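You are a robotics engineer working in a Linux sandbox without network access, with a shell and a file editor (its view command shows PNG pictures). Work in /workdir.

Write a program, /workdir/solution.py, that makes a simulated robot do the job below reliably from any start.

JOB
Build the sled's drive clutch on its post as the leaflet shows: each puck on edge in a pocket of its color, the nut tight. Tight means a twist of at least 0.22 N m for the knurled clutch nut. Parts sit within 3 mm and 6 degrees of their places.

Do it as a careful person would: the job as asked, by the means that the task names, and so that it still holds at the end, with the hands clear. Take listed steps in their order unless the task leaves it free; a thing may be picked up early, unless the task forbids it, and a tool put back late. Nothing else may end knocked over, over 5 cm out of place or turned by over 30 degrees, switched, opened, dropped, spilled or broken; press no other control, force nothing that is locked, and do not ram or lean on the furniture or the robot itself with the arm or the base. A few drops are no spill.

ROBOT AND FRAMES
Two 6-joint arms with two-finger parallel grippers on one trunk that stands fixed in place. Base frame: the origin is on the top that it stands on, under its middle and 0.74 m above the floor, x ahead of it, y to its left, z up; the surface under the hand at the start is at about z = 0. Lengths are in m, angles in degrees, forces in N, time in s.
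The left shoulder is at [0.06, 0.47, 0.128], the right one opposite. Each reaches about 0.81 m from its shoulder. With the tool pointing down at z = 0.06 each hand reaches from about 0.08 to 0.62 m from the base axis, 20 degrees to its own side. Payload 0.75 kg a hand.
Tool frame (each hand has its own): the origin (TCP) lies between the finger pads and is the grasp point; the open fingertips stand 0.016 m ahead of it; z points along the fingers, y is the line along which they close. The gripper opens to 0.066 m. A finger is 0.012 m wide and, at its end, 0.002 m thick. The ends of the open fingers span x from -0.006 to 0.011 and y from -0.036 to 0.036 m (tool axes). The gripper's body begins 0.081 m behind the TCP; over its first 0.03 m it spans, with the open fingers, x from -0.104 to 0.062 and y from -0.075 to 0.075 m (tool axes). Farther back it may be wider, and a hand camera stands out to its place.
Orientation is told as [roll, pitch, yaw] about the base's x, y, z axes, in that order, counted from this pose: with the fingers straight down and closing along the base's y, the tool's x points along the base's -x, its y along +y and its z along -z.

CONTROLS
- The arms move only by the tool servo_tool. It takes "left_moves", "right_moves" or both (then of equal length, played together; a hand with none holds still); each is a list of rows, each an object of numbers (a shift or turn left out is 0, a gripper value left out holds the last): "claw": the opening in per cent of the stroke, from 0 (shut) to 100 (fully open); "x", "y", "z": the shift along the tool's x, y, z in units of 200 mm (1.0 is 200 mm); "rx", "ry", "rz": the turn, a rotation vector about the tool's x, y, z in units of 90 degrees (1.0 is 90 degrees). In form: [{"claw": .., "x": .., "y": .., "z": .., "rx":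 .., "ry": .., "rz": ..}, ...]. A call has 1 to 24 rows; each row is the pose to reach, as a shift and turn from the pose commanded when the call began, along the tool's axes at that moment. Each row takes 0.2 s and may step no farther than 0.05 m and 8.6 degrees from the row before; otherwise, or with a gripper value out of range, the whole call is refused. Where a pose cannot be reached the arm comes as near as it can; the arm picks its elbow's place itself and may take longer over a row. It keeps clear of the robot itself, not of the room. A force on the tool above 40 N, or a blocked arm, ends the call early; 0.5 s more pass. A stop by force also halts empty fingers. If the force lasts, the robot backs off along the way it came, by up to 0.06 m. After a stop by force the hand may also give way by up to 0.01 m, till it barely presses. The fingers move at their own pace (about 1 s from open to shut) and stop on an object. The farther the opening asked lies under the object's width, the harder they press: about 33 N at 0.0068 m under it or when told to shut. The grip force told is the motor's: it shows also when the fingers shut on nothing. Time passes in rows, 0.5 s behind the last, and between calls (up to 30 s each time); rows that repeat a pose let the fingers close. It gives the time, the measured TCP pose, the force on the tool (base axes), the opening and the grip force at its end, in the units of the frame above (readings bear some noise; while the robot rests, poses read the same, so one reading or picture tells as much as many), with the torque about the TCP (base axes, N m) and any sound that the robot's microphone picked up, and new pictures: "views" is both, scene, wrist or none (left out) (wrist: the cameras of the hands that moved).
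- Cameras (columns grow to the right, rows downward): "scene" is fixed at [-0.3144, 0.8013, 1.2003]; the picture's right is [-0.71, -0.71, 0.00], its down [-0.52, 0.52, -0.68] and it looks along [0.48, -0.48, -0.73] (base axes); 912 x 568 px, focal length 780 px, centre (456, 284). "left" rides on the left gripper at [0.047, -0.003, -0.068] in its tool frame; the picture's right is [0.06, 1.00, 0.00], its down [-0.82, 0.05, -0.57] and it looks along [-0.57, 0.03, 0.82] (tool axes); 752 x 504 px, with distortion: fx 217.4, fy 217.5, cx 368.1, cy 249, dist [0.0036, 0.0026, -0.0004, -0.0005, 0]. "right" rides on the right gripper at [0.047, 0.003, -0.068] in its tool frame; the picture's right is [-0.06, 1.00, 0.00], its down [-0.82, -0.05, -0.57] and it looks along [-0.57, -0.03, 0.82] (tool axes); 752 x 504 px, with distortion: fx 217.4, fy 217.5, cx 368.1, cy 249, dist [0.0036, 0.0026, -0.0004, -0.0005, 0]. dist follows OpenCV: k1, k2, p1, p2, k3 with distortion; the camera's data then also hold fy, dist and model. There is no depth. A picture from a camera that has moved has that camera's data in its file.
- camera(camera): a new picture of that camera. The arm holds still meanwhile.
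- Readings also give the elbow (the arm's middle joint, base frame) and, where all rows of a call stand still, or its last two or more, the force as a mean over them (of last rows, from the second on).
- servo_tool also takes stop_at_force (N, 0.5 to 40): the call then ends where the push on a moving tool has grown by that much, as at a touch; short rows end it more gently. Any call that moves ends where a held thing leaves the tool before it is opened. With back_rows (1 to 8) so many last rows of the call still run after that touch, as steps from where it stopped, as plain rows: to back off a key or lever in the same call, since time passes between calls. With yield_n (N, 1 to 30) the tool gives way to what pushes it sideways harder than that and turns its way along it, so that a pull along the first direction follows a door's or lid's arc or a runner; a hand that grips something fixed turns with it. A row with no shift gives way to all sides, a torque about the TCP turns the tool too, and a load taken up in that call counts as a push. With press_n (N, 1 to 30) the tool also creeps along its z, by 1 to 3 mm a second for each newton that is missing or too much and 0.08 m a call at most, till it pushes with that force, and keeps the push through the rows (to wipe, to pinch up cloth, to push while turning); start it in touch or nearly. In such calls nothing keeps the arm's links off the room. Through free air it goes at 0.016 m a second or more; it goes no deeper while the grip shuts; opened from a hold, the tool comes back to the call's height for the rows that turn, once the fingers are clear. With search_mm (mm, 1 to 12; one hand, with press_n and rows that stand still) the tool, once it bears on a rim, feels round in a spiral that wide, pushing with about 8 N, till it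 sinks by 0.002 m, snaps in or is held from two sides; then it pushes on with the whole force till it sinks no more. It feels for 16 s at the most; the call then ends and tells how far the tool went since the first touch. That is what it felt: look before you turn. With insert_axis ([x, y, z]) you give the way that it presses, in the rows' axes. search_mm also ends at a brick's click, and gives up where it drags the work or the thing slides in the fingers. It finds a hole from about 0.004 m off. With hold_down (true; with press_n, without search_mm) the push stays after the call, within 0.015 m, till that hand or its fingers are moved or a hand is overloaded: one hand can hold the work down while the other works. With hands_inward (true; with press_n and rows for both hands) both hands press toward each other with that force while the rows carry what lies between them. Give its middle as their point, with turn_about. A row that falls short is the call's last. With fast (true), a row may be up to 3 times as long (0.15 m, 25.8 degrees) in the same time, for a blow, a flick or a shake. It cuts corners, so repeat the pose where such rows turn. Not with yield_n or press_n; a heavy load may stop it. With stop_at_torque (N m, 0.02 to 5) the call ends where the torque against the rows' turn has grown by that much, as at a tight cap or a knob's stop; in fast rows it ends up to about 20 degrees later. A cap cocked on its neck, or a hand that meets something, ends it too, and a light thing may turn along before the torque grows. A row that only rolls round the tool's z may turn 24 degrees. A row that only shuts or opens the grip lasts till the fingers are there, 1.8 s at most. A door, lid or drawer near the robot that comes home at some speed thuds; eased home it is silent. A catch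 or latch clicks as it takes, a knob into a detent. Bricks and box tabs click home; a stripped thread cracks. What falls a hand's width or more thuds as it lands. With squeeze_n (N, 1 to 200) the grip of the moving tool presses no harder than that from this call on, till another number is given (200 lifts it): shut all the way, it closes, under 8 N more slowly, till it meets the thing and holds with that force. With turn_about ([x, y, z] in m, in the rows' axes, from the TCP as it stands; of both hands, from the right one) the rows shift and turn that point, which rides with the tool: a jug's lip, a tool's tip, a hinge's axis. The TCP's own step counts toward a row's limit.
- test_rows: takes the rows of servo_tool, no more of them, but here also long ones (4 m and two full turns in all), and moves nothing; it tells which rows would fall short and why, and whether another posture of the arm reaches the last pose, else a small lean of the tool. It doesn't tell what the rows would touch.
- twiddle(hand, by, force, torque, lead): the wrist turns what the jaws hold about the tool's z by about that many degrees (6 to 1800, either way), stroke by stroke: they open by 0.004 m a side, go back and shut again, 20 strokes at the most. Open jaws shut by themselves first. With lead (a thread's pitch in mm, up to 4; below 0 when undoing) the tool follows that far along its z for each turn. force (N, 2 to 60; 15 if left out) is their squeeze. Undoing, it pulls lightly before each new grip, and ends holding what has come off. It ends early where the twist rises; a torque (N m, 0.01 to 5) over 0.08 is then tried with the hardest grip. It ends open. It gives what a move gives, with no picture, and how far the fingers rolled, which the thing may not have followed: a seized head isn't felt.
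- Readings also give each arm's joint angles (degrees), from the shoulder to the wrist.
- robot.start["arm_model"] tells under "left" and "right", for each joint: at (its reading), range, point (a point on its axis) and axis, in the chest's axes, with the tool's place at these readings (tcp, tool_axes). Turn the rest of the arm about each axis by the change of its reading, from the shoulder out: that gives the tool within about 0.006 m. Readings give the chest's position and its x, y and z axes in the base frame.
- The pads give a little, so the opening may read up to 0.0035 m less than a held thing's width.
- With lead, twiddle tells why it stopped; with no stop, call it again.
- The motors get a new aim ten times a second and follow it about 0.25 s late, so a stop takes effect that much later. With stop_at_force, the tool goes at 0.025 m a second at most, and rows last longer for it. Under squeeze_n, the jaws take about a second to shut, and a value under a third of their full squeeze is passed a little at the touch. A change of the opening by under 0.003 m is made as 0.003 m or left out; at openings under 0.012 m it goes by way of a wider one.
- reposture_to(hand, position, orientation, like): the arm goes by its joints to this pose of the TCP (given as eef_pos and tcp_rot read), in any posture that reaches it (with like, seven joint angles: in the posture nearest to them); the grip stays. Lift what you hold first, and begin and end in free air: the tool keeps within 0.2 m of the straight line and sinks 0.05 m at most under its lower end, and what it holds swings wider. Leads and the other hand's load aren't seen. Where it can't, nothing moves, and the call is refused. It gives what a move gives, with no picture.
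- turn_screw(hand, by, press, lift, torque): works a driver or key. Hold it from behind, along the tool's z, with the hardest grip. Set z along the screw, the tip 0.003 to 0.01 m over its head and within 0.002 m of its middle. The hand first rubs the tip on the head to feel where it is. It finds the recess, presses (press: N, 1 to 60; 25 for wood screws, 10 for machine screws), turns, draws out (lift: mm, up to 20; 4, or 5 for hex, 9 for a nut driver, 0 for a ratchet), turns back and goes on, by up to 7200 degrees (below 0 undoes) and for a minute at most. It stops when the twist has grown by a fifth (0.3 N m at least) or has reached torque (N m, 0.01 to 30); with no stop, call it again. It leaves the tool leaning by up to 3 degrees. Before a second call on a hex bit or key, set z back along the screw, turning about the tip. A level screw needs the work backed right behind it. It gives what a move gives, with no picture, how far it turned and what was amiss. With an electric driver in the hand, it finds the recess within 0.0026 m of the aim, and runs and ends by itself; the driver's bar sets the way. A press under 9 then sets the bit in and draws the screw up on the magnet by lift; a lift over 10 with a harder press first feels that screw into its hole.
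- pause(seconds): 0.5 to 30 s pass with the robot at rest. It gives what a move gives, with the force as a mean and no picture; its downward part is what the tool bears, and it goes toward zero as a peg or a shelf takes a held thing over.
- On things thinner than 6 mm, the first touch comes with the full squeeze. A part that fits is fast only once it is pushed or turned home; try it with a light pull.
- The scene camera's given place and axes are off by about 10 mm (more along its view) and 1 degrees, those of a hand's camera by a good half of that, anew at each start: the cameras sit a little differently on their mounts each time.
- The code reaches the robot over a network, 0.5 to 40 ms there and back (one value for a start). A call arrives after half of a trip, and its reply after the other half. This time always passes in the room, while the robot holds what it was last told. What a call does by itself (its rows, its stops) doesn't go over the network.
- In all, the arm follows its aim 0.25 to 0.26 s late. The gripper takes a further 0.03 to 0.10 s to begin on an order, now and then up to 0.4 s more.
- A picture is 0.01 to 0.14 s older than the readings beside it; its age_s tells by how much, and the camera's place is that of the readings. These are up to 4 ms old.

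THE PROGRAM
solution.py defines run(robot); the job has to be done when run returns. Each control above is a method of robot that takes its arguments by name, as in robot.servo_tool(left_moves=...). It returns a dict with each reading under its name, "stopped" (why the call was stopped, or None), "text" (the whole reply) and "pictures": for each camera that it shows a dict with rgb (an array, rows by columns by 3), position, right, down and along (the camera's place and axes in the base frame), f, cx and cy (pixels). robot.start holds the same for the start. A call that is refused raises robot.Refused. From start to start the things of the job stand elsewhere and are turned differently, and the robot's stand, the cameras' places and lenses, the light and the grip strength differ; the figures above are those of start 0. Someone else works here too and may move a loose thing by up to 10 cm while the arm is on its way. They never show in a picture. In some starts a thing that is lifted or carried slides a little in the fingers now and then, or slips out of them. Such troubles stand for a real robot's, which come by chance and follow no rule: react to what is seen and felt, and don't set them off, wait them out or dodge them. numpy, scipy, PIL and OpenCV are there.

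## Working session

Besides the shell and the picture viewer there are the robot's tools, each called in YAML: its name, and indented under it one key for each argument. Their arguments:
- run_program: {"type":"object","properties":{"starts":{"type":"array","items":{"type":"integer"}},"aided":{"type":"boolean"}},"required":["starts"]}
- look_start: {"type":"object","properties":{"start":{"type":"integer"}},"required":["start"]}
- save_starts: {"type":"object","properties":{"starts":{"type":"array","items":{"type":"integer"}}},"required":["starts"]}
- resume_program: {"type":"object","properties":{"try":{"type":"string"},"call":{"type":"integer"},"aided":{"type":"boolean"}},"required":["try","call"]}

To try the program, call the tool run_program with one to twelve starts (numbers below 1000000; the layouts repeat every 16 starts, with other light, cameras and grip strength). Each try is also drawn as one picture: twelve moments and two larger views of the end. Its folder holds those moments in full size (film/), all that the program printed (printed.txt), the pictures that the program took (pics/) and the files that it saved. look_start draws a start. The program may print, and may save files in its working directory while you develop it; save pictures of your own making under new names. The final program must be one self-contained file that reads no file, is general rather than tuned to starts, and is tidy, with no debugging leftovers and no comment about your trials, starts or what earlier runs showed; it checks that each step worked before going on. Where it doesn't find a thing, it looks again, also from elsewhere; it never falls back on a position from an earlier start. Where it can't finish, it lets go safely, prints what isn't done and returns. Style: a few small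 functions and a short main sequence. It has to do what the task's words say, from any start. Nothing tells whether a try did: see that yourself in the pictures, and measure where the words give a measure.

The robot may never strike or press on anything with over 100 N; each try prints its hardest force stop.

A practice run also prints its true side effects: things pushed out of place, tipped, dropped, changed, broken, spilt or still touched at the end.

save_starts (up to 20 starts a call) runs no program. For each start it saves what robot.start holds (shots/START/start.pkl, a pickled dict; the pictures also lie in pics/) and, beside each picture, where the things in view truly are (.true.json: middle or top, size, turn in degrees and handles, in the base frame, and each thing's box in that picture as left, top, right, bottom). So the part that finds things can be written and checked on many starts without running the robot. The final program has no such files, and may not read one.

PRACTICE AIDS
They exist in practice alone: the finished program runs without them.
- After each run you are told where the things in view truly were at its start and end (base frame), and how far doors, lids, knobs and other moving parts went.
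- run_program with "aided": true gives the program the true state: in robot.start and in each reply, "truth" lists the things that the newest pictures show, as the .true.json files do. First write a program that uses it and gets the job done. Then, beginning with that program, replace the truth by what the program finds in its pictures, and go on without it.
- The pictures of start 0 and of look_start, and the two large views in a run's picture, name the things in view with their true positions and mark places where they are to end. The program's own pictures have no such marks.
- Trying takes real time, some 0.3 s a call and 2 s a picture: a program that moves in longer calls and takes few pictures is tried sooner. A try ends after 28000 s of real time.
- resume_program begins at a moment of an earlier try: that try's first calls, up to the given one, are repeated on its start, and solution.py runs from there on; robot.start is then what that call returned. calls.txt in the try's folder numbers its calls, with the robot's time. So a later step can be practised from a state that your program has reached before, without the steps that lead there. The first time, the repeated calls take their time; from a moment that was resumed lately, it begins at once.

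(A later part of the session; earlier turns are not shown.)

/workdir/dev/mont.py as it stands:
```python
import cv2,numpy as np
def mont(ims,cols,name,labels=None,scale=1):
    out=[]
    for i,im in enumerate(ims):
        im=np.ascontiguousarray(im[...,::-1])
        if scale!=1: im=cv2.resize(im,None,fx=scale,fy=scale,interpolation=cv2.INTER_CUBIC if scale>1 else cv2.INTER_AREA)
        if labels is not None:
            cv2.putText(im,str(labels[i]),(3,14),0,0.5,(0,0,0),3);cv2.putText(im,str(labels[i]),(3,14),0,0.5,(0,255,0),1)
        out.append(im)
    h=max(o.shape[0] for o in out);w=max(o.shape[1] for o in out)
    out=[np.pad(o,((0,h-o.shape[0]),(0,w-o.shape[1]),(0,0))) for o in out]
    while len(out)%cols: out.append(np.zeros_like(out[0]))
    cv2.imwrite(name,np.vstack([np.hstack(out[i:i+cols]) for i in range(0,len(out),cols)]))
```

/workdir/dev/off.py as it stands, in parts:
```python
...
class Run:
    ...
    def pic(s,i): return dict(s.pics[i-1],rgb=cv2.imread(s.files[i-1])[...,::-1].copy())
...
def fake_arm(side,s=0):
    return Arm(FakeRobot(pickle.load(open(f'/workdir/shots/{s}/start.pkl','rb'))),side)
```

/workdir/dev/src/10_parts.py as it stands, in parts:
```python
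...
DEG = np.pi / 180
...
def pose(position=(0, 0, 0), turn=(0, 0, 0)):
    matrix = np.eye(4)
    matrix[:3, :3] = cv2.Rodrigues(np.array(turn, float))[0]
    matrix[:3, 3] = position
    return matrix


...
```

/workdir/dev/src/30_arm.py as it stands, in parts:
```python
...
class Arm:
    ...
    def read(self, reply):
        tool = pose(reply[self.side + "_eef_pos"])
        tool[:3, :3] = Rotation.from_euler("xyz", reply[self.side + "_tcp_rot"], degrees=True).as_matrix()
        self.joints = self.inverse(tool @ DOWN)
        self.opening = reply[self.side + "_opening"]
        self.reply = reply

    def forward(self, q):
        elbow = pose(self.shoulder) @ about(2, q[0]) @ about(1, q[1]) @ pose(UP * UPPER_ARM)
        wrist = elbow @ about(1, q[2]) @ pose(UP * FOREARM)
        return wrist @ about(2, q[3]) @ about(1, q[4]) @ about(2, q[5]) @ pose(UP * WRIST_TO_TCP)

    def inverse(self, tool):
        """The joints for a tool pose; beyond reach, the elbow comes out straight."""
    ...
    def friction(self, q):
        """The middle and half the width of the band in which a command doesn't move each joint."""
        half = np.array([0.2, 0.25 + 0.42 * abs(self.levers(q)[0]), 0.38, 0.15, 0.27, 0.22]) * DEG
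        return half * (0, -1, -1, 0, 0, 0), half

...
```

```bash
cd /workdir && cat dev/src/30_arm.py dev/exp1.py dev/wrap.py dev/off.py
```

```text
# ---------------------------------------------------------------- the arms

UPPER_ARM, FOREARM, WRIST_TO_TCP = 0.3059, 0.3000, 0.1997
TIPS = pose((3 * MM, 0, 16 * MM))            # the fingertips in the tool frame
DOWN = np.diag([-1.0, 1.0, -1.0, 1.0])       # the tool pointing down
LOWEST = np.array([-170, -85, 14, -165, 25, -168]) * DEG
HIGHEST = np.array([170, 79, 160, 165, 123, 168]) * DEG
FULL_OPENING = 0.066


def about(axis, angle):
    return pose(turn=np.eye(3)[axis] * angle)


def hand_pose(position, yaw, lean=0.0):
    """Fingers down, turned by the yaw; with lean they point away from the camera's side."""
    return pose(position) @ about(2, yaw) @ about(1, -lean) @ DOWN


class Arm:
    """One arm. Joints: bearing, upper arm from upright, elbow, forearm roll, wrist pitch, wrist roll."""

    def __init__(self, robot, side):
        self.robot, self.side = robot, side
        self.shoulder = np.array([0.06, 0.47 if side == "left" else -0.47, 0.128])
        self.error = np.zeros(8)       # six joint offsets and two sags, which the readings lack
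        self.sightings = []            # what calibrate() goes by
        self.read(robot.start)
        picture = robot.start["pictures"][side]
        camera = pose(picture["position"])
        camera[:3, :3] = Rotation.from_matrix(np.c_[picture["right"], picture["down"], picture["along"]]).as_matrix()
        self.mount = inv(self.forward(self.joints) @ TIPS) @ camera
        self.command = self.joints + self.friction(self.joints)[0]

    def read(self, reply):
        tool = pose(reply[self.side + "_eef_pos"])
        tool[:3, :3] = Rotation.from_euler("xyz", reply[self.side + "_tcp_rot"], degrees=True).as_matrix()
        self.joints = self.inverse(tool @ DOWN)
        self.opening = reply[self.side + "_opening"]
        self.reply = reply

    def forward(self, q):
        elbow = pose(self.shoulder) @ about(2, q[0]) @ about(1, q[1]) @ pose(UP * UPPER_ARM)
        wrist = elbow @ about(1, q[2]) @ pose(UP * FOREARM)
        return wrist @ about(2, q[3]) @ about(1, q[4]) @ about(2, q[5]) @ pose(UP * WRIST_TO_TCP)

    def inverse(self, tool):
        """The joints for a tool pose; beyond reach, the elbow comes out straight."""
        x, y, z = carry(tool, -UP * WRIST_TO_TCP) - self.shoulder
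        elbow = np.arccos(np.clip((x * x + y * y + z * z - UPPER_ARM ** 2 - FOREARM ** 2)
                                  / (2 * UPPER_ARM * FOREARM), -1, 1))
        bearing = np.arctan2(y, x)
        upper = np.arctan2(np.hypot(x, y), z) - np.arctan2(FOREARM * np.sin(elbow), UPPER_ARM + FOREARM * np.cos(elbow))
        wrist = (about(1, -upper - elbow) @ about(2, -bearing) @ tool)[:3, :3]
        return np.array([bearing, upper, elbow, np.arctan2(wrist[1, 2], wrist[0, 2]),
                         np.arccos(np.clip(wrist[2, 2], -1, 1)), np.arctan2(wrist[2, 1], -wrist[2, 0])])

    @staticmethod
    def levers(q):
        """How hard the arm's weight turns the shoulder and the elbow."""
        return 1.5 * np.sin(q[1]) + np.sin(q[1] + q[2]), np.sin(q[1] + q[2])

    def friction(self, q):
        """The middle and half the width of the band in which a command doesn't move each joint."""
        half = np.array([0.2, 0.25 + 0.42 * abs(self.levers(q)[0]), 0.38, 0.15, 0.27, 0.22]) * DEG
        return half * (0, -1, -1, 0, 0, 0), half

    def bend(self, q, error):
        return error[:6] + np.r_[0, error[6:] * self.levers(q), 0, 0, 0]

    def hand_at(self, q, error=None):
        return self.forward(q + self.bend(q, self.error if error is None else error)) @ TIPS

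    @property
    def hand(self):
        return self.hand_at(self.joints)

    def joints_for(self, hand):
        true = self.inverse(hand @ inv(TIPS))
        return true - self.bend(true - self.bend(true, self.error), self.error)

    def reaches(self, hand):
        q = self.joints_for(hand)
        return bool(np.all(q > LOWEST) and np.all(q < HIGHEST) and self.inverse(hand @ inv(TIPS))[2] > 0)

    def within_reach(self, hand):
        """The pose, drawn toward the shoulder if the arm would have to stretch for it."""
        x, y, z = carry(hand @ inv(TIPS), -UP * WRIST_TO_TCP) - self.shoulder
        elbow = LOWEST[2] + self.error[2] + self.error[7]
        limit = np.sqrt(UPPER_ARM ** 2 + FOREARM ** 2 + 2 * UPPER_ARM * FOREARM * np.cos(elbow) - z * z)
        return pose(np.array([x, y, 0]) * min(0, limit / np.hypot(x, y) - 1)) @ hand

    def send(self, commands, claw=None):
        """Plays joint commands as rows; tells whether all of them ran."""
        for first in range(0, len(commands), 20):
            origin, rows = inv(self.forward(self.command)), []
            for self.command in commands[first:first + 20]:
                step = origin @ self.forward(self.command)
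                values = np.r_[step[:3, 3] / 0.2, turn_of(step) / (90 * DEG)]
                rows.append(dict(zip(("x", "y", "z", "rx", "ry", "rz"), values.tolist())))
                if claw is not None:
                    rows[-1]["claw"] = float(np.clip(100 * claw / FULL_OPENING, 0, 100))
            self.read(self.robot.servo_tool(**{self.side + "_moves": rows}))
            if self.reply["stopped"] or "out of reach" in self.reply["text"]:
                self.command = self.joints + self.friction(self.joints)[0]
                return False
        return True

    def follow(self, path, claw=None, touching=False):
        """Takes the joints along a path, leading each by its friction, and leaves them unstrained."""
        commands, last, way = [], self.joints, np.zeros(6)
        for q in path:
            moving = abs(q - last) > 0.03 * DEG
            way, last = np.where(moving, np.sign(q - last), way), np.where(moving, q, last)
            middle, half = self.friction(q)
            commands.append(q + middle + way * half)
        if self.send(commands + [commands[-1]] * 2 + [q + middle], claw) and not touching:
            self.command = self.command - 0.7 * abs(way) * (q - self.joints)

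    def line(self, start, goal, step):
        """Joints along the straight way between two poses; the hand turns the way its wrist can."""
        q_start, q_goal = self.joints_for(start), self.joints_for(goal)
        yaw = (q_goal - q_start) @ (1, 0, 0, 0, 0, -1)
        rest = turn_of(inv(start) @ about(2, -yaw) @ goal)
        count = int(max(norm(goal[:3, 3] - start[:3, 3]) / step, (abs(yaw) + norm(rest)) / (6 * DEG))) + 1
        path = []
        for share in np.arange(1, count + 1) / count:
            hand = about(2, share * yaw) @ start @ pose(turn=share * rest)
            hand[:3, 3] = start[:3, 3] + share * (goal[:3, 3] - start[:3, 3])
            path.append(self.joints_for(self.within_reach(hand)))
        return path

    def move(self, *goals, step=0.022, claw=None, touching=False):
        starts = (self.hand,) + goals
        self.follow([q for a, b in zip(starts, goals) for q in self.line(a, b, step)], claw, touching)

    def settle(self, goal, tolerance=0.6 * MM, height_tolerance=1.5 * MM):
        """Brings the fingertips to the goal; the last bit sideways is left to the light wrist joints."""
        for _ in range(8):
            hand = self.hand
            miss = goal[:3, 3] - hand[:3, 3]
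            if abs(miss[2]) > height_tolerance or norm(turn_of(inv(hand) @ goal)) > 1.2 * DEG or norm(miss) > 4 * MM:
                self.move(goal)
            elif norm(miss[:2]) > tolerance:
                wrist = np.eye(6)[3:5]
                slope = np.array([self.hand_at(self.joints + 1e-4 * unit)[:2, 3] - hand[:2, 3] for unit in wrist]) / 1e-4
                change = np.linalg.lstsq(slope.T, miss[:2], rcond=None)[0]
                self.follow([self.joints + change * (abs(change) > 0.07 * DEG) @ wrist])
            else:
                return

    def set_jaws(self, opening):
        self.send([self.command] * 3, opening)

    def picture(self):
        return self.robot.camera(camera=self.side)["pictures"][self.side]

    def view_of(self, picture, joints):
        hand = self.hand_at(joints)
        view = View(picture, hand @ self.mount, hand, self.opening)
        view.mask_fingers()
        view.joints = joints
        return view

    def look(self):
        return self.view_of(self.picture(), self.joints)

    def find_mount(self, pictures):
        """Finds how the camera sits on the hand: in the mean of several pictures only the fingers are sharp."""
        mean = dict(pictures[0], rgb=np.mean([picture["rgb"] for picture in pictures], 0))
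        view, outline = View(mean, self.mount, np.eye(4), self.opening), finger_outline(self.opening)
        shifts = grid((12 * MM, 0.8 * MM), (12 * MM, 0.8 * MM), (24 * MM, 2 * MM)) @ self.mount[:3, :3].T
        start = best_shift(view, outline, np.eye(4), shifts)[0]
        hand, match = fit(view, outline, np.eye(4), [0.01] * 3 + [0.3 * DEG] * 3, start=start)
        if match < 0.4:
            raise Trouble(f"the {self.side} camera doesn't show the fingers")
        self.mount = inv(hand) @ self.mount

    def note(self, view, part, place, height, landmark=None):
        """Keeps a sighting of a part that is known to stand level at this height, for calibrate()."""
        middle = place @ pose(UP * part.face[2])
        distance = norm(middle[:3, 3] - view.eye)
        spread = 0.5 * MM + 0.3 * distance ** 2 / view.focal[0] / part.radius
        self.sightings.append((view.joints, inv(view.hand) @ middle, height + part.face[2], spread,
                               part.radius > 0.05, landmark))

    def calibrate(self):
        """Finds the joint errors by which sighted parts stand level, at their heights, and stay in one place."""
        def misfit(error):
            rows, landmarks = [error / (np.array([1, 1.5, 1.5, 1.5, 1.5, 1.5, 0.7, 0.7]) * DEG)], {}
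            for joints, seen, height, spread, wide, landmark in self.sightings:
                place = self.hand_at(joints, error) @ seen
                rows.append(np.r_[(place[2, 3] - height) / spread, wide * place[:2, 2] / (spread * 8)])
                if landmark:
                    landmarks.setdefault(landmark, []).append((*place[:2, 3], 1 / spread))
            for places in map(np.array, landmarks.values()):
                middle = np.average(places[:, :2], 0, places[:, 2] ** 2)
                rows.append(((places[:, :2] - middle) * places[:, 2:]).ravel())
            return np.concatenate(rows)
        self.error = least_squares(misfit, self.error, loss="soft_l1", x_scale=DEG, max_nfev=25).x

def true_place(robot, part, k=0):
    t=[t for t in robot.truth if t['name']==part.name][k]
    return pose(np.r_[t['centre'][:2], t['foot_top_z'][0]])
def run(robot):
    L, R = Arm(robot,'left'), Arm(robot,'right')
    T=[t for t in robot.start['truth'] if 'puck' in t['name']]
    first=max((t['centre'] for t in T),key=lambda c:c[1]); post=pose((first[0]+.045,first[1]+.13,0))
    R.move(hand_pose((.30,-.42,.26),0))
    for arm,spots in ((L,[(.16,.42,0,0),(.40,.50,0,15),(.33,.25,0,15),(.17,.15,0,0)]),(R,[(.17,-.35,0,0),(.42,-.35,0,15),(.36,-.13,0,15),(.17,-.1,0,0)])):
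        shots=[]
        for x,y,yaw,lean in spots:
            arm.move(hand_pose((x,y,.22),yaw*DEG,lean*DEG)); shots.append((arm.picture(),arm.joints))
        m0=arm.mount; arm.find_mount([s[0] for s in shots]); print('mount',(inv(m0)@arm.mount)[:3,3]*1000,turn_of(inv(m0)@arm.mount)/DEG)
        for s in shots: arm.view_of(*s)
        def close(part,place,key,poses):
            for hp in poses:
                arm.move(hp); v=arm.look()
                st=best_shift(v,part.outline,place,grid((.03,.002),(.03,.002),(.016,.004)))[0]
                pl,m=fit(v,part.outline,place,[.03,.03,.015,4*DEG,4*DEG,1*DEG],(6,4,2.5,1.5,1.5),start=st)
                print(arm.side,part.name,v.index,pl[:3,3]*1000,pl[:2,2]/DEG,round(m,2))
                if m>.3: arm.note(v,part,pl,0,key); arm.calibrate()
        P=post[:3,3]
        if arm is L:
            close(POST,post,'post',[hand_pose(P+[dx,dy,z],yaw*DEG,lean*DEG) for dx,dy,z,yaw,lean in [(0,0,.19,-50,0),(-.02,0,.17,10,20),(0,.03,.17,-110,15),(-.06,.06,.17,-50,0),(0,0,.165,-50,20)]])
            arm.move(raised(arm.hand,.05))
            for part in (SHEAVE,COVER):
                pl=true_place(robot,part);c=pl[:3,3]
                arm.move(hand_pose(c+[0,0,.21],0)); close(part,pl,part.name,[hand_pose(c+[0,0,.1],0),hand_pose(c+[0,0,.09],-50*DEG,20*DEG)]); arm.move(hand_pose(c+[0,0,.21],0))
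        else:
            close(POST,post,'post',[hand_pose(P*[1,0,0]+[dx,y,z],yaw*DEG,lean*DEG) for dx,y,z,yaw,lean in [(-.05,-.05,.2,70,10),(-.1,-.03,.17,30,0)]])
        print('error',arm.error/DEG)
        for part in (BUSHING,SPRING,COLLAR,NUT,WHITE_WASHER,SEAT,STEEL_WASHER):
            pl=true_place(robot,part,-1);c=pl[:3,3];d=c-arm.shoulder;yaw=np.arctan2(d[1],d[0])
            for lean in ((0,) if c[0]<.36 else ())+(20,):
                hp=hand_pose(c+[0,0,part.height+.04],yaw,lean*DEG)
                if arm.reaches(hp) and norm(c[:2]-P[:2])>.11:
                    arm.move(arm.within_reach(raised(hp,.14)));arm.move(hp);n=robot.n;arm.settle(hp);print('settle',robot.n-n,(arm.hand-hp)[:3,3]*1000)
                    close(part,pl,None,[hp]);arm.move(raised(hp,.14));break
        pl=true_place(robot,RED_PUCK);c=pl[:3,3]*[1,0,0]+[0,-.0 if arm is L else -.12,.075]
        arm.move(raised(hand_pose(c,0),.12));arm.move(hand_pose(c,0));arm.look();arm.move(raised(hand_pose(c,0),.12))
        print('error',arm.error/DEG)
        arm.move(hand_pose((.28,arm.shoulder[1],.25),0))


# ---- development only
import pickle as _pickle, traceback as _tb, time as _time
np.set_printoptions(precision=2, suppress=True, linewidth=200)
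class _Rec:
    def __init__(s, robot):
        s._r = robot; s.Refused = robot.Refused; s.start = robot.start; s.log = []; s.n = 0; s.truth = robot.start.get('truth'); s.t = 0
    def __getattr__(s, name):
        f = getattr(s._r, name)
        def g(**kw):
            r = f(**kw); s.n += 1
            if 'truth' in r: s.truth = r['truth']
            s.t = r.get('time', s.t)
            for p in r.get('pictures', {}).values(): p['index'] = sum(1 for l in s.log if l[2].get('pictures')) + 1
            s.log.append((name, kw, {k: (v if k != 'pictures' else {c: {a: b for a, b in p.items() if a != 'rgb'} for c, p in v.items()}) for k, v in r.items()}))
            extra = [l for l in r['text'].split('\n') if not l.startswith(('time', 'left_', 'right_', 'chest', 'taken')) and 'joints allow a turn' not in l]
            if extra or r['stopped']: print('   !!', s.n, name, r['stopped'], extra)
            return r
        return g
_views = []
_view_of = Arm.view_of
def _view_of2(self, picture, joints):
    v = _view_of(self, picture, joints); v.index = picture.get('index')
    _views.append(dict(index=v.index, side=self.side, joints=joints, camera=v.camera, hand=v.hand, opening=v.opening, truth=self.robot.truth, n=self.robot.n))
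    return v
Arm.view_of = _view_of2
_run = run
def run(robot):
    global REC
    REC = _Rec(robot); t0 = _time.process_time()
    try: _run(REC)
    except Exception: print(_tb.format_exc())
    print('cpu', round(_time.process_time() - t0), 'calls', REC.n)
    _pickle.dump(dict(log=REC.log, views=_views, start={k: v for k, v in robot.start.items() if k != 'pictures'}), open('log.pkl', 'wb'))
"""offline helpers: load the source and a run's views"""
import glob,pickle,os,sys
sys.path.insert(0,'/workdir/dev')
from mont import mont
for _f in sorted(glob.glob('/workdir/dev/src/*.py')): exec(compile(open(_f).read(),_f,'exec'))
np.set_printoptions(precision=2,suppress=True,linewidth=200)
class Run:
    def __init__(s,n):
        s.dir=glob.glob('/workdir/runs/%03d_*'%n)[0] if isinstance(n,int) else n
        d=pickle.load(open(s.dir+'/log.pkl','rb'));s.log=d['log'];s.views=d['views'];s.start=d['start']
        s.files=[f for f in sorted(glob.glob(s.dir+'/pics/*.png'),key=lambda f:int(os.path.basename(f).split('_')[0])) if not os.path.basename(f).startswith('000')]
        s.pics=[p for l in s.log for p in l[2].get('pictures',{}).values()]
        s.files=s.files[-len(s.pics):]
        s.by={v['index']:v for v in s.views}
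    def pic(s,i): return dict(s.pics[i-1],rgb=cv2.imread(s.files[i-1])[...,::-1].copy())
    def view(s,i):
        r=s.by[i];v=View(s.pic(i),r['camera'],r['hand'],r['opening']);v.mask_fingers();v.joints=r['joints'];v.truth=r['truth'];v.side=r['side'];v.rgb=s.pic(i)['rgb'];v.index=i
        return v
def overlay(v,items,sc=3,pad=10,gamma=.7,box=None):
    """items: (outline, place[, covers])"""
    U=[v.project(carry(it[1],visible_edges(v,*it)[0])) for it in items]
    im=cv2.resize((255*(v.rgb/255)**gamma).astype(np.uint8),None,fx=sc,fy=sc,interpolation=cv2.INTER_CUBIC)
    for k,uv in enumerate(U):
        for p in (uv+.5)*sc-.5: cv2.circle(im,(int(round(p[0])),int(round(p[1]))),1,[(0,255,0),(255,0,255),(0,255,255)][k%3],-1)
    if box is None:
        u=np.vstack(U) if U and sum(map(len,U)) else np.array([[200,100],[550,300]]);box=[max(0,u[:,0].min()-pad),max(0,u[:,1].min()-pad),u[:,0].max()+pad,u[:,1].max()+pad]
    return im[int(box[1]*sc):int(box[3]*sc),int(box[0]*sc):int(box[2]*sc)]
class FakeRobot:
    def __init__(s,start): s.start=start
def fake_arm(side,s=0):
    return Arm(FakeRobot(pickle.load(open(f'/workdir/shots/{s}/start.pkl','rb'))),side)
```

View /workdir/start0/pics/000_scene.png

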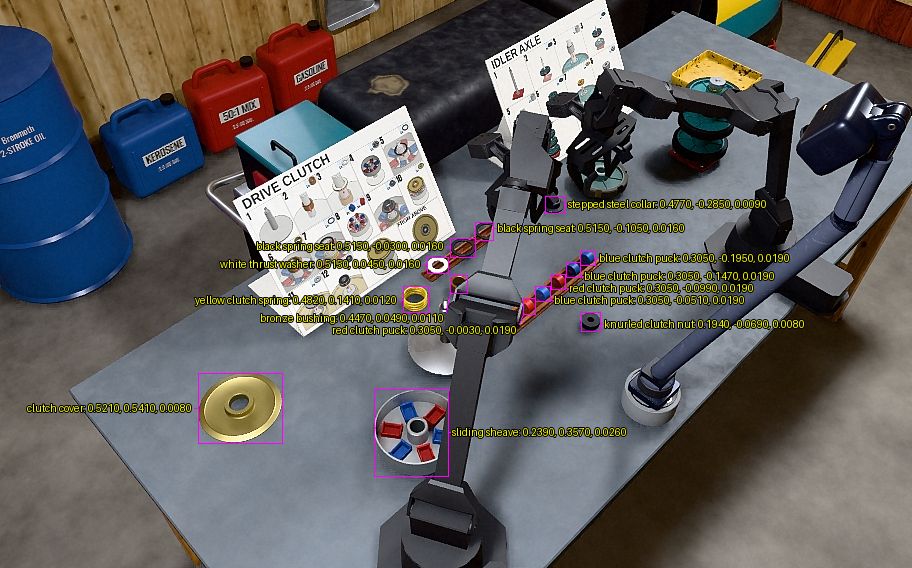

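```bash
cd /workdir && ls v runs runs/008* runs/008*/pics | head -120; cat dev/mont.py dev/t1.py dev/layouts.py
```

```text
runs:
002_start1
003_start10
004_start10
005_start10
006_start3
007_start5
008_start2

runs/008_start2:
calls.txt
film
film.png
log.pkl
pics
printed.txt
solution.py

runs/008_start2/pics:
000_left.json
000_left.png
000_right.json
000_right.png
000_scene.json
000_scene.png
004_left.json
004_left.png
006_left.json
006_left.png
009_left.json
009_left.png
011_left.json
011_left.png
014_left.json
014_left.png
016_left.json
016_left.png
020_left.json
020_left.png
023_left.json
023_left.png
025_left.json
025_left.png
030_left.json
030_left.png
033_left.json
033_left.png
038_left.json
038_left.png
041_left.json
041_left.png
051_left.json
051_left.png
059_left.json
059_left.png
075_left.json
075_left.png
091_left.json
091_left.png
106_left.json
106_left.png
111_left.json
111_left.png
117_right.json
117_right.png
119_right.json
119_right.png
122_right.json
122_right.png
124_right.json
124_right.png
126_right.json
126_right.png
129_right.json
129_right.png
136_right.json
136_right.png
142_right.json
142_right.png
150_right.json
150_right.png
157_right.json
157_right.png
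167_right.json
167_right.png
178_right.json
178_right.png
185_right.json
185_right.png
189_right.json
189_right.png

v:
a.png
b.png
sc0.png
sc1.png
sc2.png
sc3.png
import cv2,numpy as np
def mont(ims,cols,name,labels=None,scale=1):
    out=[]
    for i,im in enumerate(ims):
        im=np.ascontiguousarray(im[...,::-1])
        if scale!=1: im=cv2.resize(im,None,fx=scale,fy=scale,interpolation=cv2.INTER_CUBIC if scale>1 else cv2.INTER_AREA)
        if labels is not None:
            cv2.putText(im,str(labels[i]),(3,14),0,0.5,(0,0,0),3);cv2.putText(im,str(labels[i]),(3,14),0,0.5,(0,255,0),1)
        out.append(im)
    h=max(o.shape[0] for o in out);w=max(o.shape[1] for o in out)
    out=[np.pad(o,((0,h-o.shape[0]),(0,w-o.shape[1]),(0,0))) for o in out]
    while len(out)%cols: out.append(np.zeros_like(out[0]))
    cv2.imwrite(name,np.vstack([np.hstack(out[i:i+cols]) for i in range(0,len(out),cols)]))
from off import *
r=Run(8);print(len(r.files),len(r.pics))
A=fake_arm('left')
prev=None
for i in list(range(47,57))+list(range(73,83)):
    name,kw,rep=r.log[i]
    A.read(r.log[i-1][2]);q0=A.joints;A.read(rep)
    print(i,len(kw.get('left_moves',[])),np.degrees(A.joints[1:3]).round(0),'dq',np.degrees(A.joints-q0),np.array(rep['left_eef_pos'])*1000,rep['left_contact_force'])
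ims=[]
for i in (5,6,7,9):
    v=r.view(i);place=pose((.3,.125,0))
    st=best_shift(v,POST.outline,place,grid((.03,.002),(.03,.002),(.016,.004)))[0]
    pl,m=fit(v,POST.outline,place,[.03,.03,.015,4*DEG,4*DEG,1*DEG],(6,4,2.5,1.5,1.5),start=st);ims.append(overlay(v,[(POST.outline,pl)],2.5))
mont(ims,4,'/workdir/v/a.png')
import json,pickle,glob,cv2,numpy as np
for s in range(16):
    T={}
    seen=[]
    for c in ['scene','left','right']:
        for t in json.load(open(f'shots/{s}/pics/000_{c}.true.json'))['things']:
            k=(t['name'],tuple(t['centre']))
            if k not in seen: seen.append(k); T.setdefault(t['name'],[]).append((t['centre'],t['yaw']))
    d=pickle.load(open(f'shots/{s}/start.pkl','rb'))
    print('start',s,'L',d['left_eef_pos'],'R',d['right_eef_pos'],'scene',d['pictures']['scene']['position'],d['pictures']['scene']['f'])
    for k in sorted(T):
        print('   ',k,' '.join('(%.3f %.3f|%d)'%(c[0],c[1],y) for c,y in T[k]))
for g in range(4):
    ims=[cv2.imread(f'shots/{s}/pics/000_scene.png') for s in range(4*g,4*g+4)]
    cv2.imwrite(f'v/sc{g}.png',np.vstack([np.hstack(ims[:2]),np.hstack(ims[2:])]))
```

```bash
cd /workdir/dev && python3 -c "
from off import *
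r=Run(8)
mont([r.pic(i)['rgb'] for i in (1,2,3,4,5,19)],2,'/workdir/v/a.png',labels=[1,2,3,4,5,19])
" && python3 layouts.py 2>/dev/null | head -5; cd /workdir && python3 - <<'E'
import json
for s in range(16):
    T={}
    seen=[]
    for c in ['scene','left','right']:
        for t in json.load(open(f'shots/{s}/pics/000_{c}.true.json'))['things']:
            k=(t['name'],tuple(t['centre']))
            if k not in seen: seen.append(k); T.setdefault(t['name'],[]).append(t['centre'])
    P=[c for k in T if 'puck' in k for c in T[k]]
    f=max(P,key=lambda c:c[1])
    print(s,'rack %.3f y%.3f..%.3f(%d)'%(f[0],f[1],min(c[1] for c in P),len(P)),' '.join('%s'%k.split()[-1][:4]+''.join('(%.2f,%.2f)'%tuple(c[:2]) for c in T[k]) for k in sorted(T) if 'puck' not in k and 'idler' not in k))
print(json.load(open('shots/0/pics/000_scene.true.json'))['things'][0])
E
```

```text
0 rack 0.305 y0.045..-0.195(6) seat(0.52,-0.03)(0.52,-0.10) bush(0.45,0.05) cove(0.52,0.54) nut(0.19,-0.07) shea(0.24,0.36) wash(0.52,-0.17) coll(0.48,-0.28) wash(0.52,0.04) spri(0.48,0.14)
1 rack 0.255 y-0.055..-0.295(6) seat(0.47,-0.13)(0.46,-0.21) bush(0.14,0.10) cove(0.55,0.42) nut(0.33,-0.02) shea(0.20,0.33) wash(0.47,-0.28) coll(0.16,-0.23) wash(0.47,-0.06) spri(0.38,0.20)
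2 rack 0.255 y-0.005..-0.245(6) seat(0.47,-0.08)(0.47,-0.15) bush(0.15,0.16) cove(0.53,0.52) nut(0.17,-0.07) shea(0.33,0.40) wash(0.46,-0.24) coll(0.38,-0.05) wash(0.47,-0.01) spri(0.17,0.04)
3 rack 0.305 y0.045..-0.195(6) seat(0.52,-0.03)(0.52,-0.10) bush(0.24,0.23) cove(0.60,0.53) nut(0.29,-0.29) shea(0.29,0.40) wash(0.52,-0.17) coll(0.46,-0.28) wash(0.52,0.04) spri(0.48,0.19)
4 rack 0.255 y-0.005..-0.245(6) seat(0.46,-0.08)(0.46,-0.15) bush(0.22,0.25) cove(0.56,0.48) nut(0.15,-0.28) shea(0.34,0.41) wash(0.47,-0.23) coll(0.12,0.07) wash(0.47,-0.01) spri(0.41,0.23)
5 rack 0.255 y0.095..-0.145(6) seat(0.47,0.02)(0.46,-0.06) bush(0.15,0.19) cove(0.56,0.56) nut(0.26,-0.22) shea(0.36,0.53) wash(0.47,-0.12) coll(0.15,0.10) wash(0.47,0.10) spri(0.44,0.23)
6 rack 0.205 y0.045..-0.195(6) seat(0.42,-0.02)(0.41,-0.10) bush(0.33,0.08) cove(0.47,0.56) nut(0.28,-0.23) shea(0.24,0.60) wash(0.41,-0.17) coll(0.37,0.22) wash(0.41,0.04) spri(0.28,0.33)
7 rack 0.255 y0.095..-0.145(6) seat(0.47,0.02)(0.47,-0.06) bush(0.32,0.04) cove(0.45,0.57) nut(0.33,-0.04) shea(0.24,0.56) wash(0.47,-0.12) coll(0.26,-0.24) wash(0.47,0.10) spri(0.24,0.40)
8 rack 0.305 y0.045..-0.195(6) seat(0.52,-0.03)(0.52,-0.10) bush(0.20,0.13) cove(0.54,0.57) nut(0.14,0.07) shea(0.36,0.46) wash(0.52,-0.17) coll(0.42,0.04) wash(0.51,0.06) spri(0.24,0.25)
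9 rack 0.205 y-0.055..-0.295(6) seat(0.42,-0.12)(0.41,-0.20) bush(0.15,0.02) cove(0.35,0.47) nut(0.28,-0.36) shea(0.10,0.25) wash(0.41,-0.28) coll(0.51,-0.19) wash(0.41,-0.06) spri(0.14,0.11)
10 rack 0.255 y0.045..-0.195(6) seat(0.47,-0.03)(0.47,-0.10) bush(0.20,0.33) cove(0.54,0.55) nut(0.44,0.33) shea(0.30,0.49) wash(0.47,-0.17) coll(0.16,0.24) wash(0.47,0.04) spri(0.27,0.34)
11 rack 0.205 y-0.005..-0.245(6) seat(0.42,-0.07)(0.41,-0.15) bush(0.31,0.06) cove(0.37,0.50) nut(0.32,-0.25) shea(0.20,0.29) wash(0.41,-0.23) coll(0.13,0.05) wash(0.41,-0.01) spri(0.39,0.16)
12 rack 0.305 y-0.055..-0.295(6) seat(0.52,-0.13)(0.52,-0.20) bush(0.40,0.18) cove(0.58,0.47) nut(0.45,-0.04) shea(0.24,0.30) wash(0.52,-0.28) coll(0.68,-0.33) wash(0.52,-0.06) spri(0.50,0.14)
13 rack 0.255 y-0.105..-0.345(6) seat(0.47,-0.18)(0.47,-0.26) bush(0.13,0.07) cove(0.43,0.33) nut(0.38,-0.22) shea(0.13,0.27) wash(0.47,-0.33) coll(0.33,-0.42) wash(0.46,-0.10) spri(0.40,-0.02)
14 rack 0.305 y0.045..-0.195(6) seat(0.51,-0.03)(0.52,-0.10) bush(0.20,0.18) cove(0.53,0.47) nut(0.28,0.11) shea(0.29,0.50) wash(0.52,-0.17) coll(0.49,0.28) wash(0.51,0.05) spri(0.37,0.29)
15 rack 0.305 y0.045..-0.195(6) seat(0.52,-0.03)(0.52,-0.10) bush(0.40,0.09) cove(0.59,0.54) nut(0.22,-0.01) shea(0.26,0.43) wash(0.52,-0.17) coll(0.39,-0.01) wash(0.52,0.04) spri(0.51,0.16)
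{'name': 'bronze bushing', 'centre': [0.447, 0.049, 0.011], 'size': [0.036, 0.036, 0.022], 'yaw': -55.0, 'tilt': 0, 'foot_top_z': [0.0, 0.022], 'box': [450, 275, 467, 293]}
```

View /workdir/v/a.png

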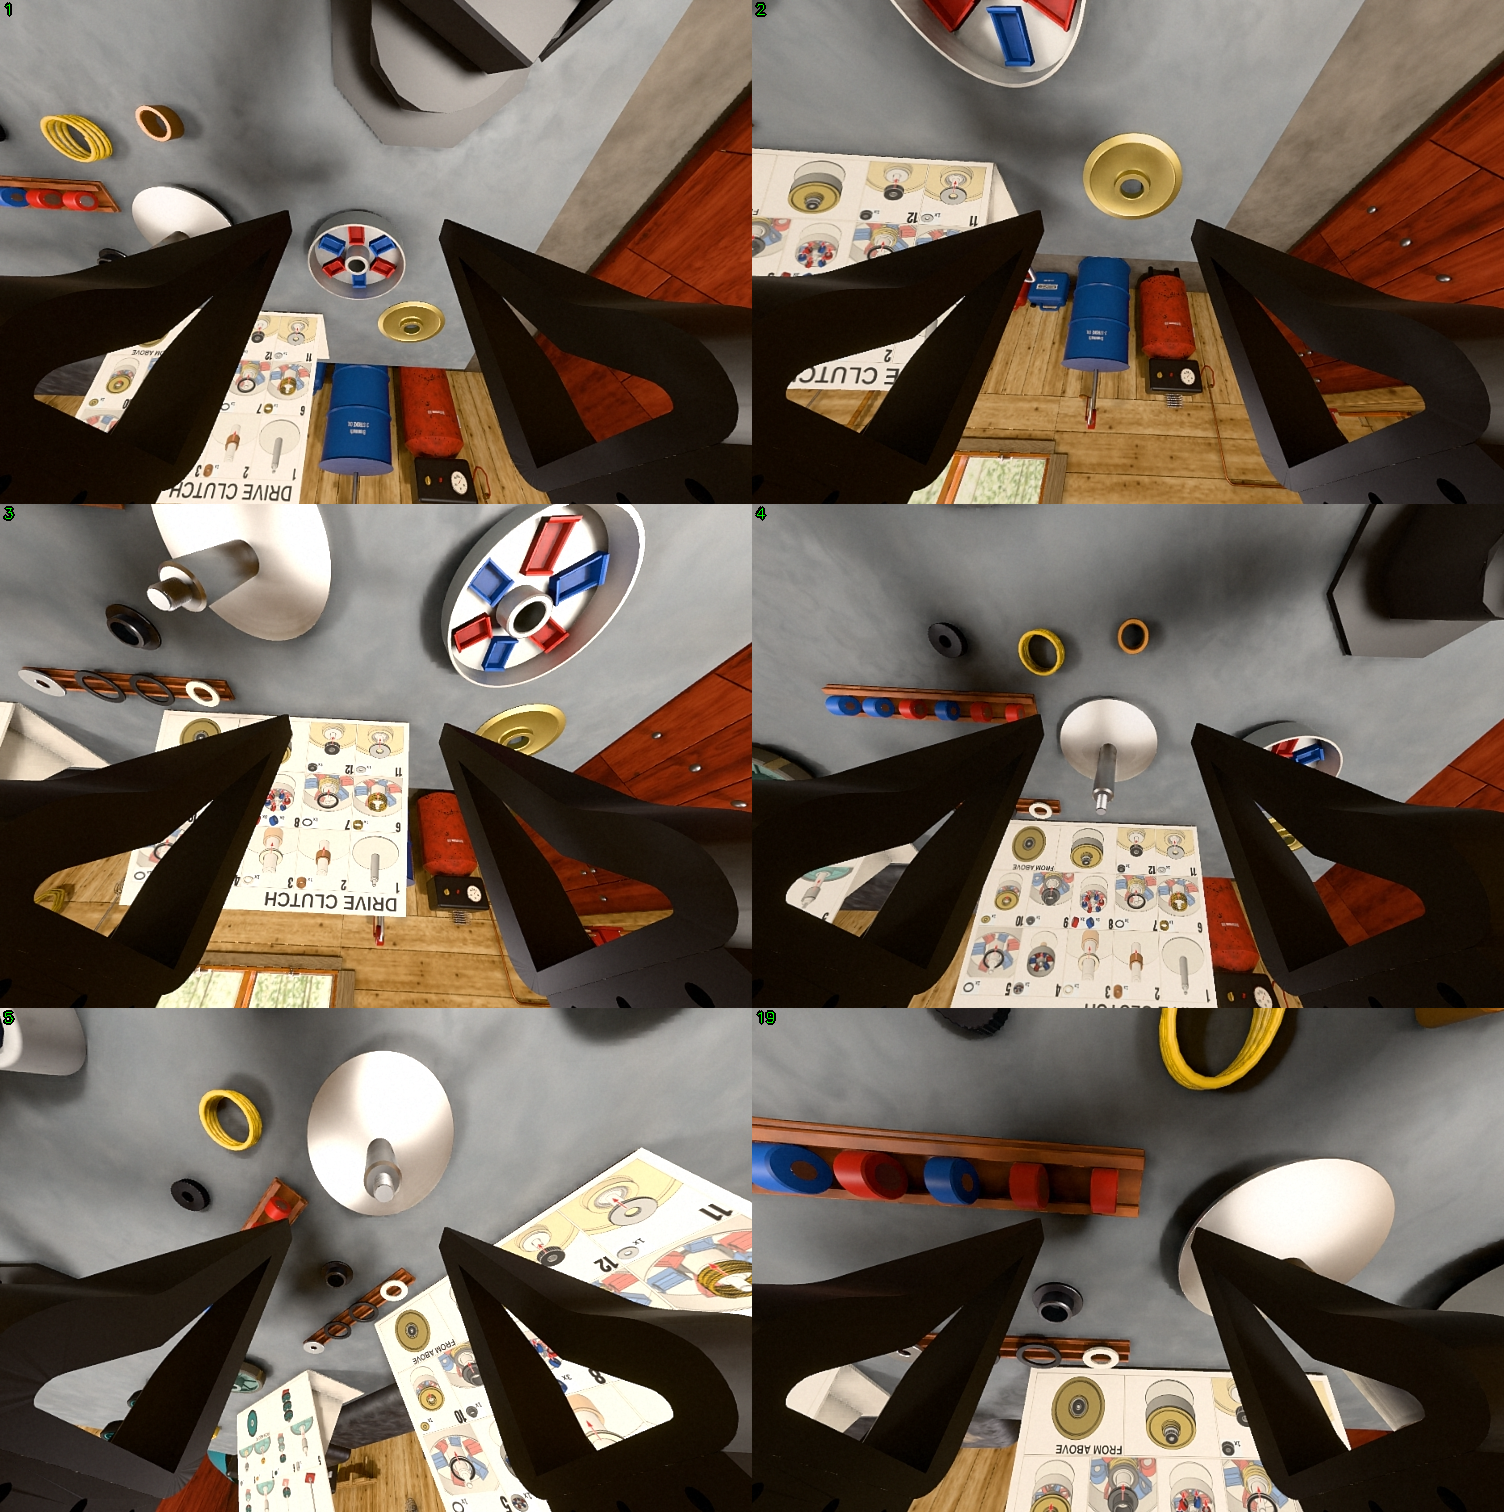

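```bash
cd /workdir/dev && cat > t1.py <<'E'
from off import *
r=Run(8)
A=fake_arm('left')
# replay true command assuming exact tracking from an initial guess
def row(m):
    return pose(np.array([m.get(k,0) for k in 'xyz'])*.2,np.array([m.get(k,0) for k in ('rx','ry','rz')])*90*DEG)
A.read(r.start if 'left_eef_pos' in r.start else r.log[0][2])
C=A.forward(A.joints+A.friction(A.joints)[0])
for i,(name,kw,rep) in enumerate(r.log[:112]):
    if 'left_moves' not in kw: continue
    q0=A.joints;c0=A.inverse(C)
    rows=[A.inverse(C@row(m)) for m in kw['left_moves']]
    C=C@row(kw['left_moves'][-1]);A.read(rep)
    if i>=44 and i<84: print(i,len(rows),np.degrees(A.joints[[1,2,4]]).round(0),'dq',np.degrees(A.joints-q0),'b_push',np.degrees(rows[-2]-A.joints),'b_end',np.degrees(rows[-1]-A.joints),rep['left_contact_force'])
E
python3 t1.py
```

```text
44 4 [32. 79. 70.] dq [-0.    0.28 -0.05 -0.11  0.16  0.34] b_push [ 0.15 -0.19 -1.04 -0.    0.3   0.14] b_end [-0.05 -1.17 -0.65  0.15  0.03 -0.08] [-1.2, 3.8, -1.3]
46 10 [28. 58. 95.] dq [  0.18  -4.02 -21.06   0.27  25.41  -0.02] b_push [-0.02 -0.56 -0.74  0.06 -0.03 -0.04] b_end [-0.22 -1.53 -0.35 -0.09 -0.31 -0.04] [-1.2, 4.4, -2.8]
47 14 [57. 12. 92.] dq [ 16.53  28.72 -46.24  -0.37  -2.6    0.  ] b_push [ 0.14 -1.32  0.95  0.09 -1.1  -0.26] b_end [-0.05 -2.51  1.4  -0.06 -1.41 -0.04] [-3.0, 4.6, -4.3]
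48 10 [53. 46. 61.] dq [  0.    -3.59  34.39   0.18 -31.12   0.07] b_push [ 0.15 -0.38 -0.56  0.02 -0.22  0.18] b_end [-0.04 -1.57 -0.89 -0.13  0.02 -0.04] [4.2, -6.6, 0.1]
49 4 [53. 46. 61.] dq [ 0.11 -0.24 -0.06 -0.19 -0.1   0.  ] b_push [ 0.09 -2.55 -1.42  0.05  0.65 -0.29] b_end [-0.11 -1.37 -1.07  0.05  0.4  -0.07] [3.5, -3.9, 0.3]
50 4 [53. 46. 62.] dq [ 0.04 -0.15  0.1  -0.14  0.44  0.11] b_push [-0.14 -1.28 -1.09  0.02  0.29 -0.17] b_end [-0.14 -1.28 -1.09  0.02  0.02 -0.17] [-2.2, 5.9, -2.1]
51 4 [53. 46. 61.] dq [-0.03  0.04 -0.17 -0.25 -0.28 -0.1 ] b_push [-0.07 -1.47 -0.81  0.13 -0.22  0.05] b_end [-0.07 -1.47 -0.81  0.13  0.05  0.05] [0.4, -1.4, 0.2]
52 4 [53. 46. 62.] dq [-0.06  0.36 -0.6   0.43  0.35 -0.17] b_push [-0.3  -0.31 -1.02  0.15  0.34 -0.16] b_end [-0.1  -1.49 -0.61  0.    0.05  0.06] [1.6, -2.4, -0.6]
53 4 [53. 46. 62.] dq [ 0.01 -0.03  0.02 -0.07 -0.2   0.51] b_push [-0.11 -2.68  0.03  0.31  0.24 -0.15] b_end [-0.11 -1.51 -0.37  0.16  0.24 -0.37] [1.7, -3.3, 1.4]
54 4 [53. 46. 62.] dq [-0.02  0.01  0.43  0.15  0.28 -0.46] b_push [-0.09 -2.72 -0.16  0.3   0.24 -0.41] b_end [-0.09 -1.55 -0.54  0.14 -0.03 -0.19] [-3.7, 5.1, -1.5]
55 4 [53. 46. 61.] dq [-0.02 -0.05  0.08  0.02 -0.62 -0.04] b_push [-0.08 -1.48 -0.6   0.34  0.16 -0.16] b_end [-0.08 -1.48 -0.6   0.19  0.43 -0.16] [3.9, -5.3, 2.3]
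56 4 [53. 46. 62.] dq [ 0.01  0.03 -0.02  0.16  0.99  0.06] b_push [-0.11 -1.56 -0.5   0.29 -0.06 -0.27] b_end [-0.11 -1.56 -0.5   0.14 -0.33 -0.27] [-2.5, 4.7, -1.7]
57 4 [53. 46. 62.] dq [ 0.02 -0.01 -0.61 -0.25 -0.58 -0.07] b_push [-0.1  -1.55 -0.41  0.11 -0.29  0.13] b_end [-0.1  -1.55 -0.04  0.26 -0.02 -0.09] [1.4, -2.9, 0.6]
59 10 [57. 12. 92.] dq [ -0.01   4.06 -33.5    0.37  30.75   0.34] b_push [-0.14 -1.95  1.7   0.11 -1.17 -0.06] b_end [-0.14 -3.1   2.06 -0.04 -1.42 -0.28] [-2.3, 5.0, -3.5]
60 13 [ 56.  12. 113.] dq [-20.88  -1.23  -0.02  -0.1   20.67  -0.55] b_push [-0.19 -2.18  2.1  -0.06 -1.21 -0.14] b_end [ 0.01 -3.35  2.51  0.09 -1.49  0.08] [-0.4, -1.2, -0.4]
61 10 [56. 40. 85.] dq [  0.5   -0.55  27.65  -0.22 -27.54   0.67] b_push [-0.04 -0.5   0.06  0.05 -0.31 -0.13] b_end [-0.24 -1.7  -0.3   0.21 -0.04 -0.36] [2.4, -5.0, 0.9]
62 4 [56. 40. 85.] dq [-0.2   0.08  0.21  0.2  -0.19 -0.23] b_push [-0.37 -0.25 -1.31  0.2   0.7  -0.58] b_end [-0.17 -1.44 -0.93  0.06  0.43 -0.36] [1.5, -7.2, -0.4]
63 4 [56. 40. 85.] dq [-0.01  0.04 -0.02  0.01 -0.42 -0.03] b_push [-0.16 -1.61 -0.66 -0.17  0.21 -0.31] b_end [-0.16 -1.61 -0.66 -0.02  0.48 -0.31] [0.5, -5.8, -0.1]
64 4 [56. 39. 86.] dq [-0.01  0.11 -0.43 -0.21  0.92  0.04] b_push [-0.17 -1.67 -0.25 -0.01  0.   -0.37] b_end [-0.17 -1.67 -0.25  0.14 -0.27 -0.37] [-0.7, 6.9, -2.0]
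65 4 [56. 39. 85.] dq [-0.1  -0.06 -0.05  0.21 -0.38 -0.23] b_push [-0.08 -1.51 -0.64  0.2  -0.17 -0.11] b_end [-0.08 -1.51 -0.64  0.05  0.1  -0.11] [-0.9, 1.5, -0.1]
66 4 [56. 39. 86.] dq [-0.08 -0.02 -0.62  0.3   0.75 -0.08] b_push [-0.09 -1.54 -0.07  0.11 -0.2  -0.26] b_end [-0.09 -1.54 -0.07 -0.04 -0.47 -0.26] [-1.0, 7.3, -2.4]
67 4 [56. 39. 86.] dq [ 0.04  0.28  0.11 -0.59 -0.6   0.06] b_push [ 0.2  -0.29 -0.17 -0.01 -0.23  0.01] b_end [-0.   -1.51 -0.49  0.16  0.01 -0.21] [0.8, -3.8, 0.6]
68 4 [56. 40. 86.] dq [ 0.12 -0.07  0.64  0.28  0.13 -0.  ] b_push [ 0.21 -0.2  -0.63  0.12  0.38  0.1 ] b_end [ 0.   -1.4  -0.99 -0.02  0.1  -0.12] [-0.9, 8.0, -2.8]
69 4 [56. 39. 85.] dq [ 0.04  0.04 -0.11 -0.08 -0.54  0.03] b_push [-0.05 -1.48 -0.75  0.11  0.05 -0.19] b_end [-0.05 -1.48 -0.75  0.1   0.32 -0.19] [0.5, -2.3, 0.0]
70 4 [56. 39. 86.] dq [ 0.01  0.   -0.08 -0.11  0.57  0.04] b_push [-0.01 -0.16 -1.5  -0.06  0.67  0.12] b_end [-0.01 -1.35 -1.12  0.1   0.39 -0.11] [-0.5, 4.9, -1.9]
72 10 [ 53.  15. 111.] dq [  0.16  -2.72 -23.91   0.26  25.63   0.23] b_push [-0.19 -0.15 -4.18  0.07  2.02 -0.05] b_end [-0.19  0.98 -3.74 -0.09  1.73 -0.28] [-2.1, 9.8, -4.9]
73 17 [57. 12. 93.] dq [ 29.18   3.97  -3.49   0.01 -18.88  -0.66] b_push [ 0.18 -0.74  0.54  0.12 -0.68 -0.03] b_end [-0.02 -1.9   0.9  -0.03 -0.95  0.18] [-5.5, 7.1, -4.2]
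74 10 [57. 40. 64.] dq [  0.03  -0.59  28.52   0.09 -28.24   0.25] b_push [ 0.24 -0.2  -0.15 -0.4  -0.43  0.5 ] b_end [ 0.03 -1.4  -0.51 -0.25 -0.17  0.28] [-5.9, 6.6, -2.0]
75 4 [57. 40. 65.] dq [ 0.05  0.06 -0.77 -0.49  0.28  0.64] b_push [ 0.25 -2.82 -0.15 -0.12 -0.46  0.02] b_end [ 0.05 -1.62  0.2   0.04 -0.45 -0.2 ] [4.3, -5.3, 0.9]
76 4 [57. 40. 65.] dq [-0.    0.03 -0.05  0.1   0.72 -0.03] b_push [ 0.04 -1.56  0.05  0.34 -0.2  -0.05] b_end [ 0.04 -1.56  0.05  0.19 -0.47 -0.05] [-3.7, 4.2, -1.1]
77 4 [57. 40. 65.] dq [-0.01 -0.08  0.16  0.27 -0.69  0.05] b_push [ 0.04 -1.46 -0.16  0.22 -0.22 -0.13] b_end [ 0.04 -1.46 -0.16  0.07  0.05 -0.13] [0.4, -1.2, 1.0]
78 4 [57. 40. 65.] dq [-0.02  0.03 -0.05  0.03  0.83 -0.1 ] b_push [ 0.05 -1.57  0.05  0.06 -0.37  0.02] b_end [ 0.05 -1.57  0.05  0.06 -0.64  0.02] [-3.3, 3.9, -1.1]
79 4 [57. 40. 64.] dq [ 0.04 -0.1   0.6   0.05 -1.21  0.17] b_push [-0.   -1.44 -0.6   0.04 -0.04 -0.25] b_end [-0.   -1.44 -0.6   0.04  0.23 -0.25] [5.0, -5.8, 1.1]
80 4 [57. 40. 65.] dq [-0.    0.06 -0.   -0.25  0.46 -0.73] b_push [ 0.06 -2.94 -0.01 -0.05 -0.08 -0.07] b_end [ 0.06 -1.75  0.01  0.1  -0.36  0.15] [-0.7, 0.0, -0.6]
81 4 [56. 41. 64.] dq [ 0.03 -0.26  0.38  0.02 -0.74  0.57] b_push [ 0.03 -2.85 -0.37  0.08 -0.17 -0.04] b_end [ 0.03 -1.65 -0.37  0.09  0.11 -0.26] [-1.9, 2.1, -0.1]
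82 4 [57. 41. 64.] dq [ 0.02  0.17  0.06 -0.17  0.27 -0.38] b_push [ 0.01 -0.62 -0.79  0.25  0.34 -0.34] b_end [ 0.01 -1.8  -0.43  0.25  0.08 -0.12] [3.5, -5.3, 1.2]
83 4 [57. 40. 65.] dq [-0.02  0.07 -0.36  0.37  0.39  0.02] b_push [ 0.03 -3.15 -0.77  0.04  0.03  0.1 ] b_end [ 0.03 -1.96 -0.38 -0.12 -0.25 -0.12] [-0.7, 0.8, -0.2]
```

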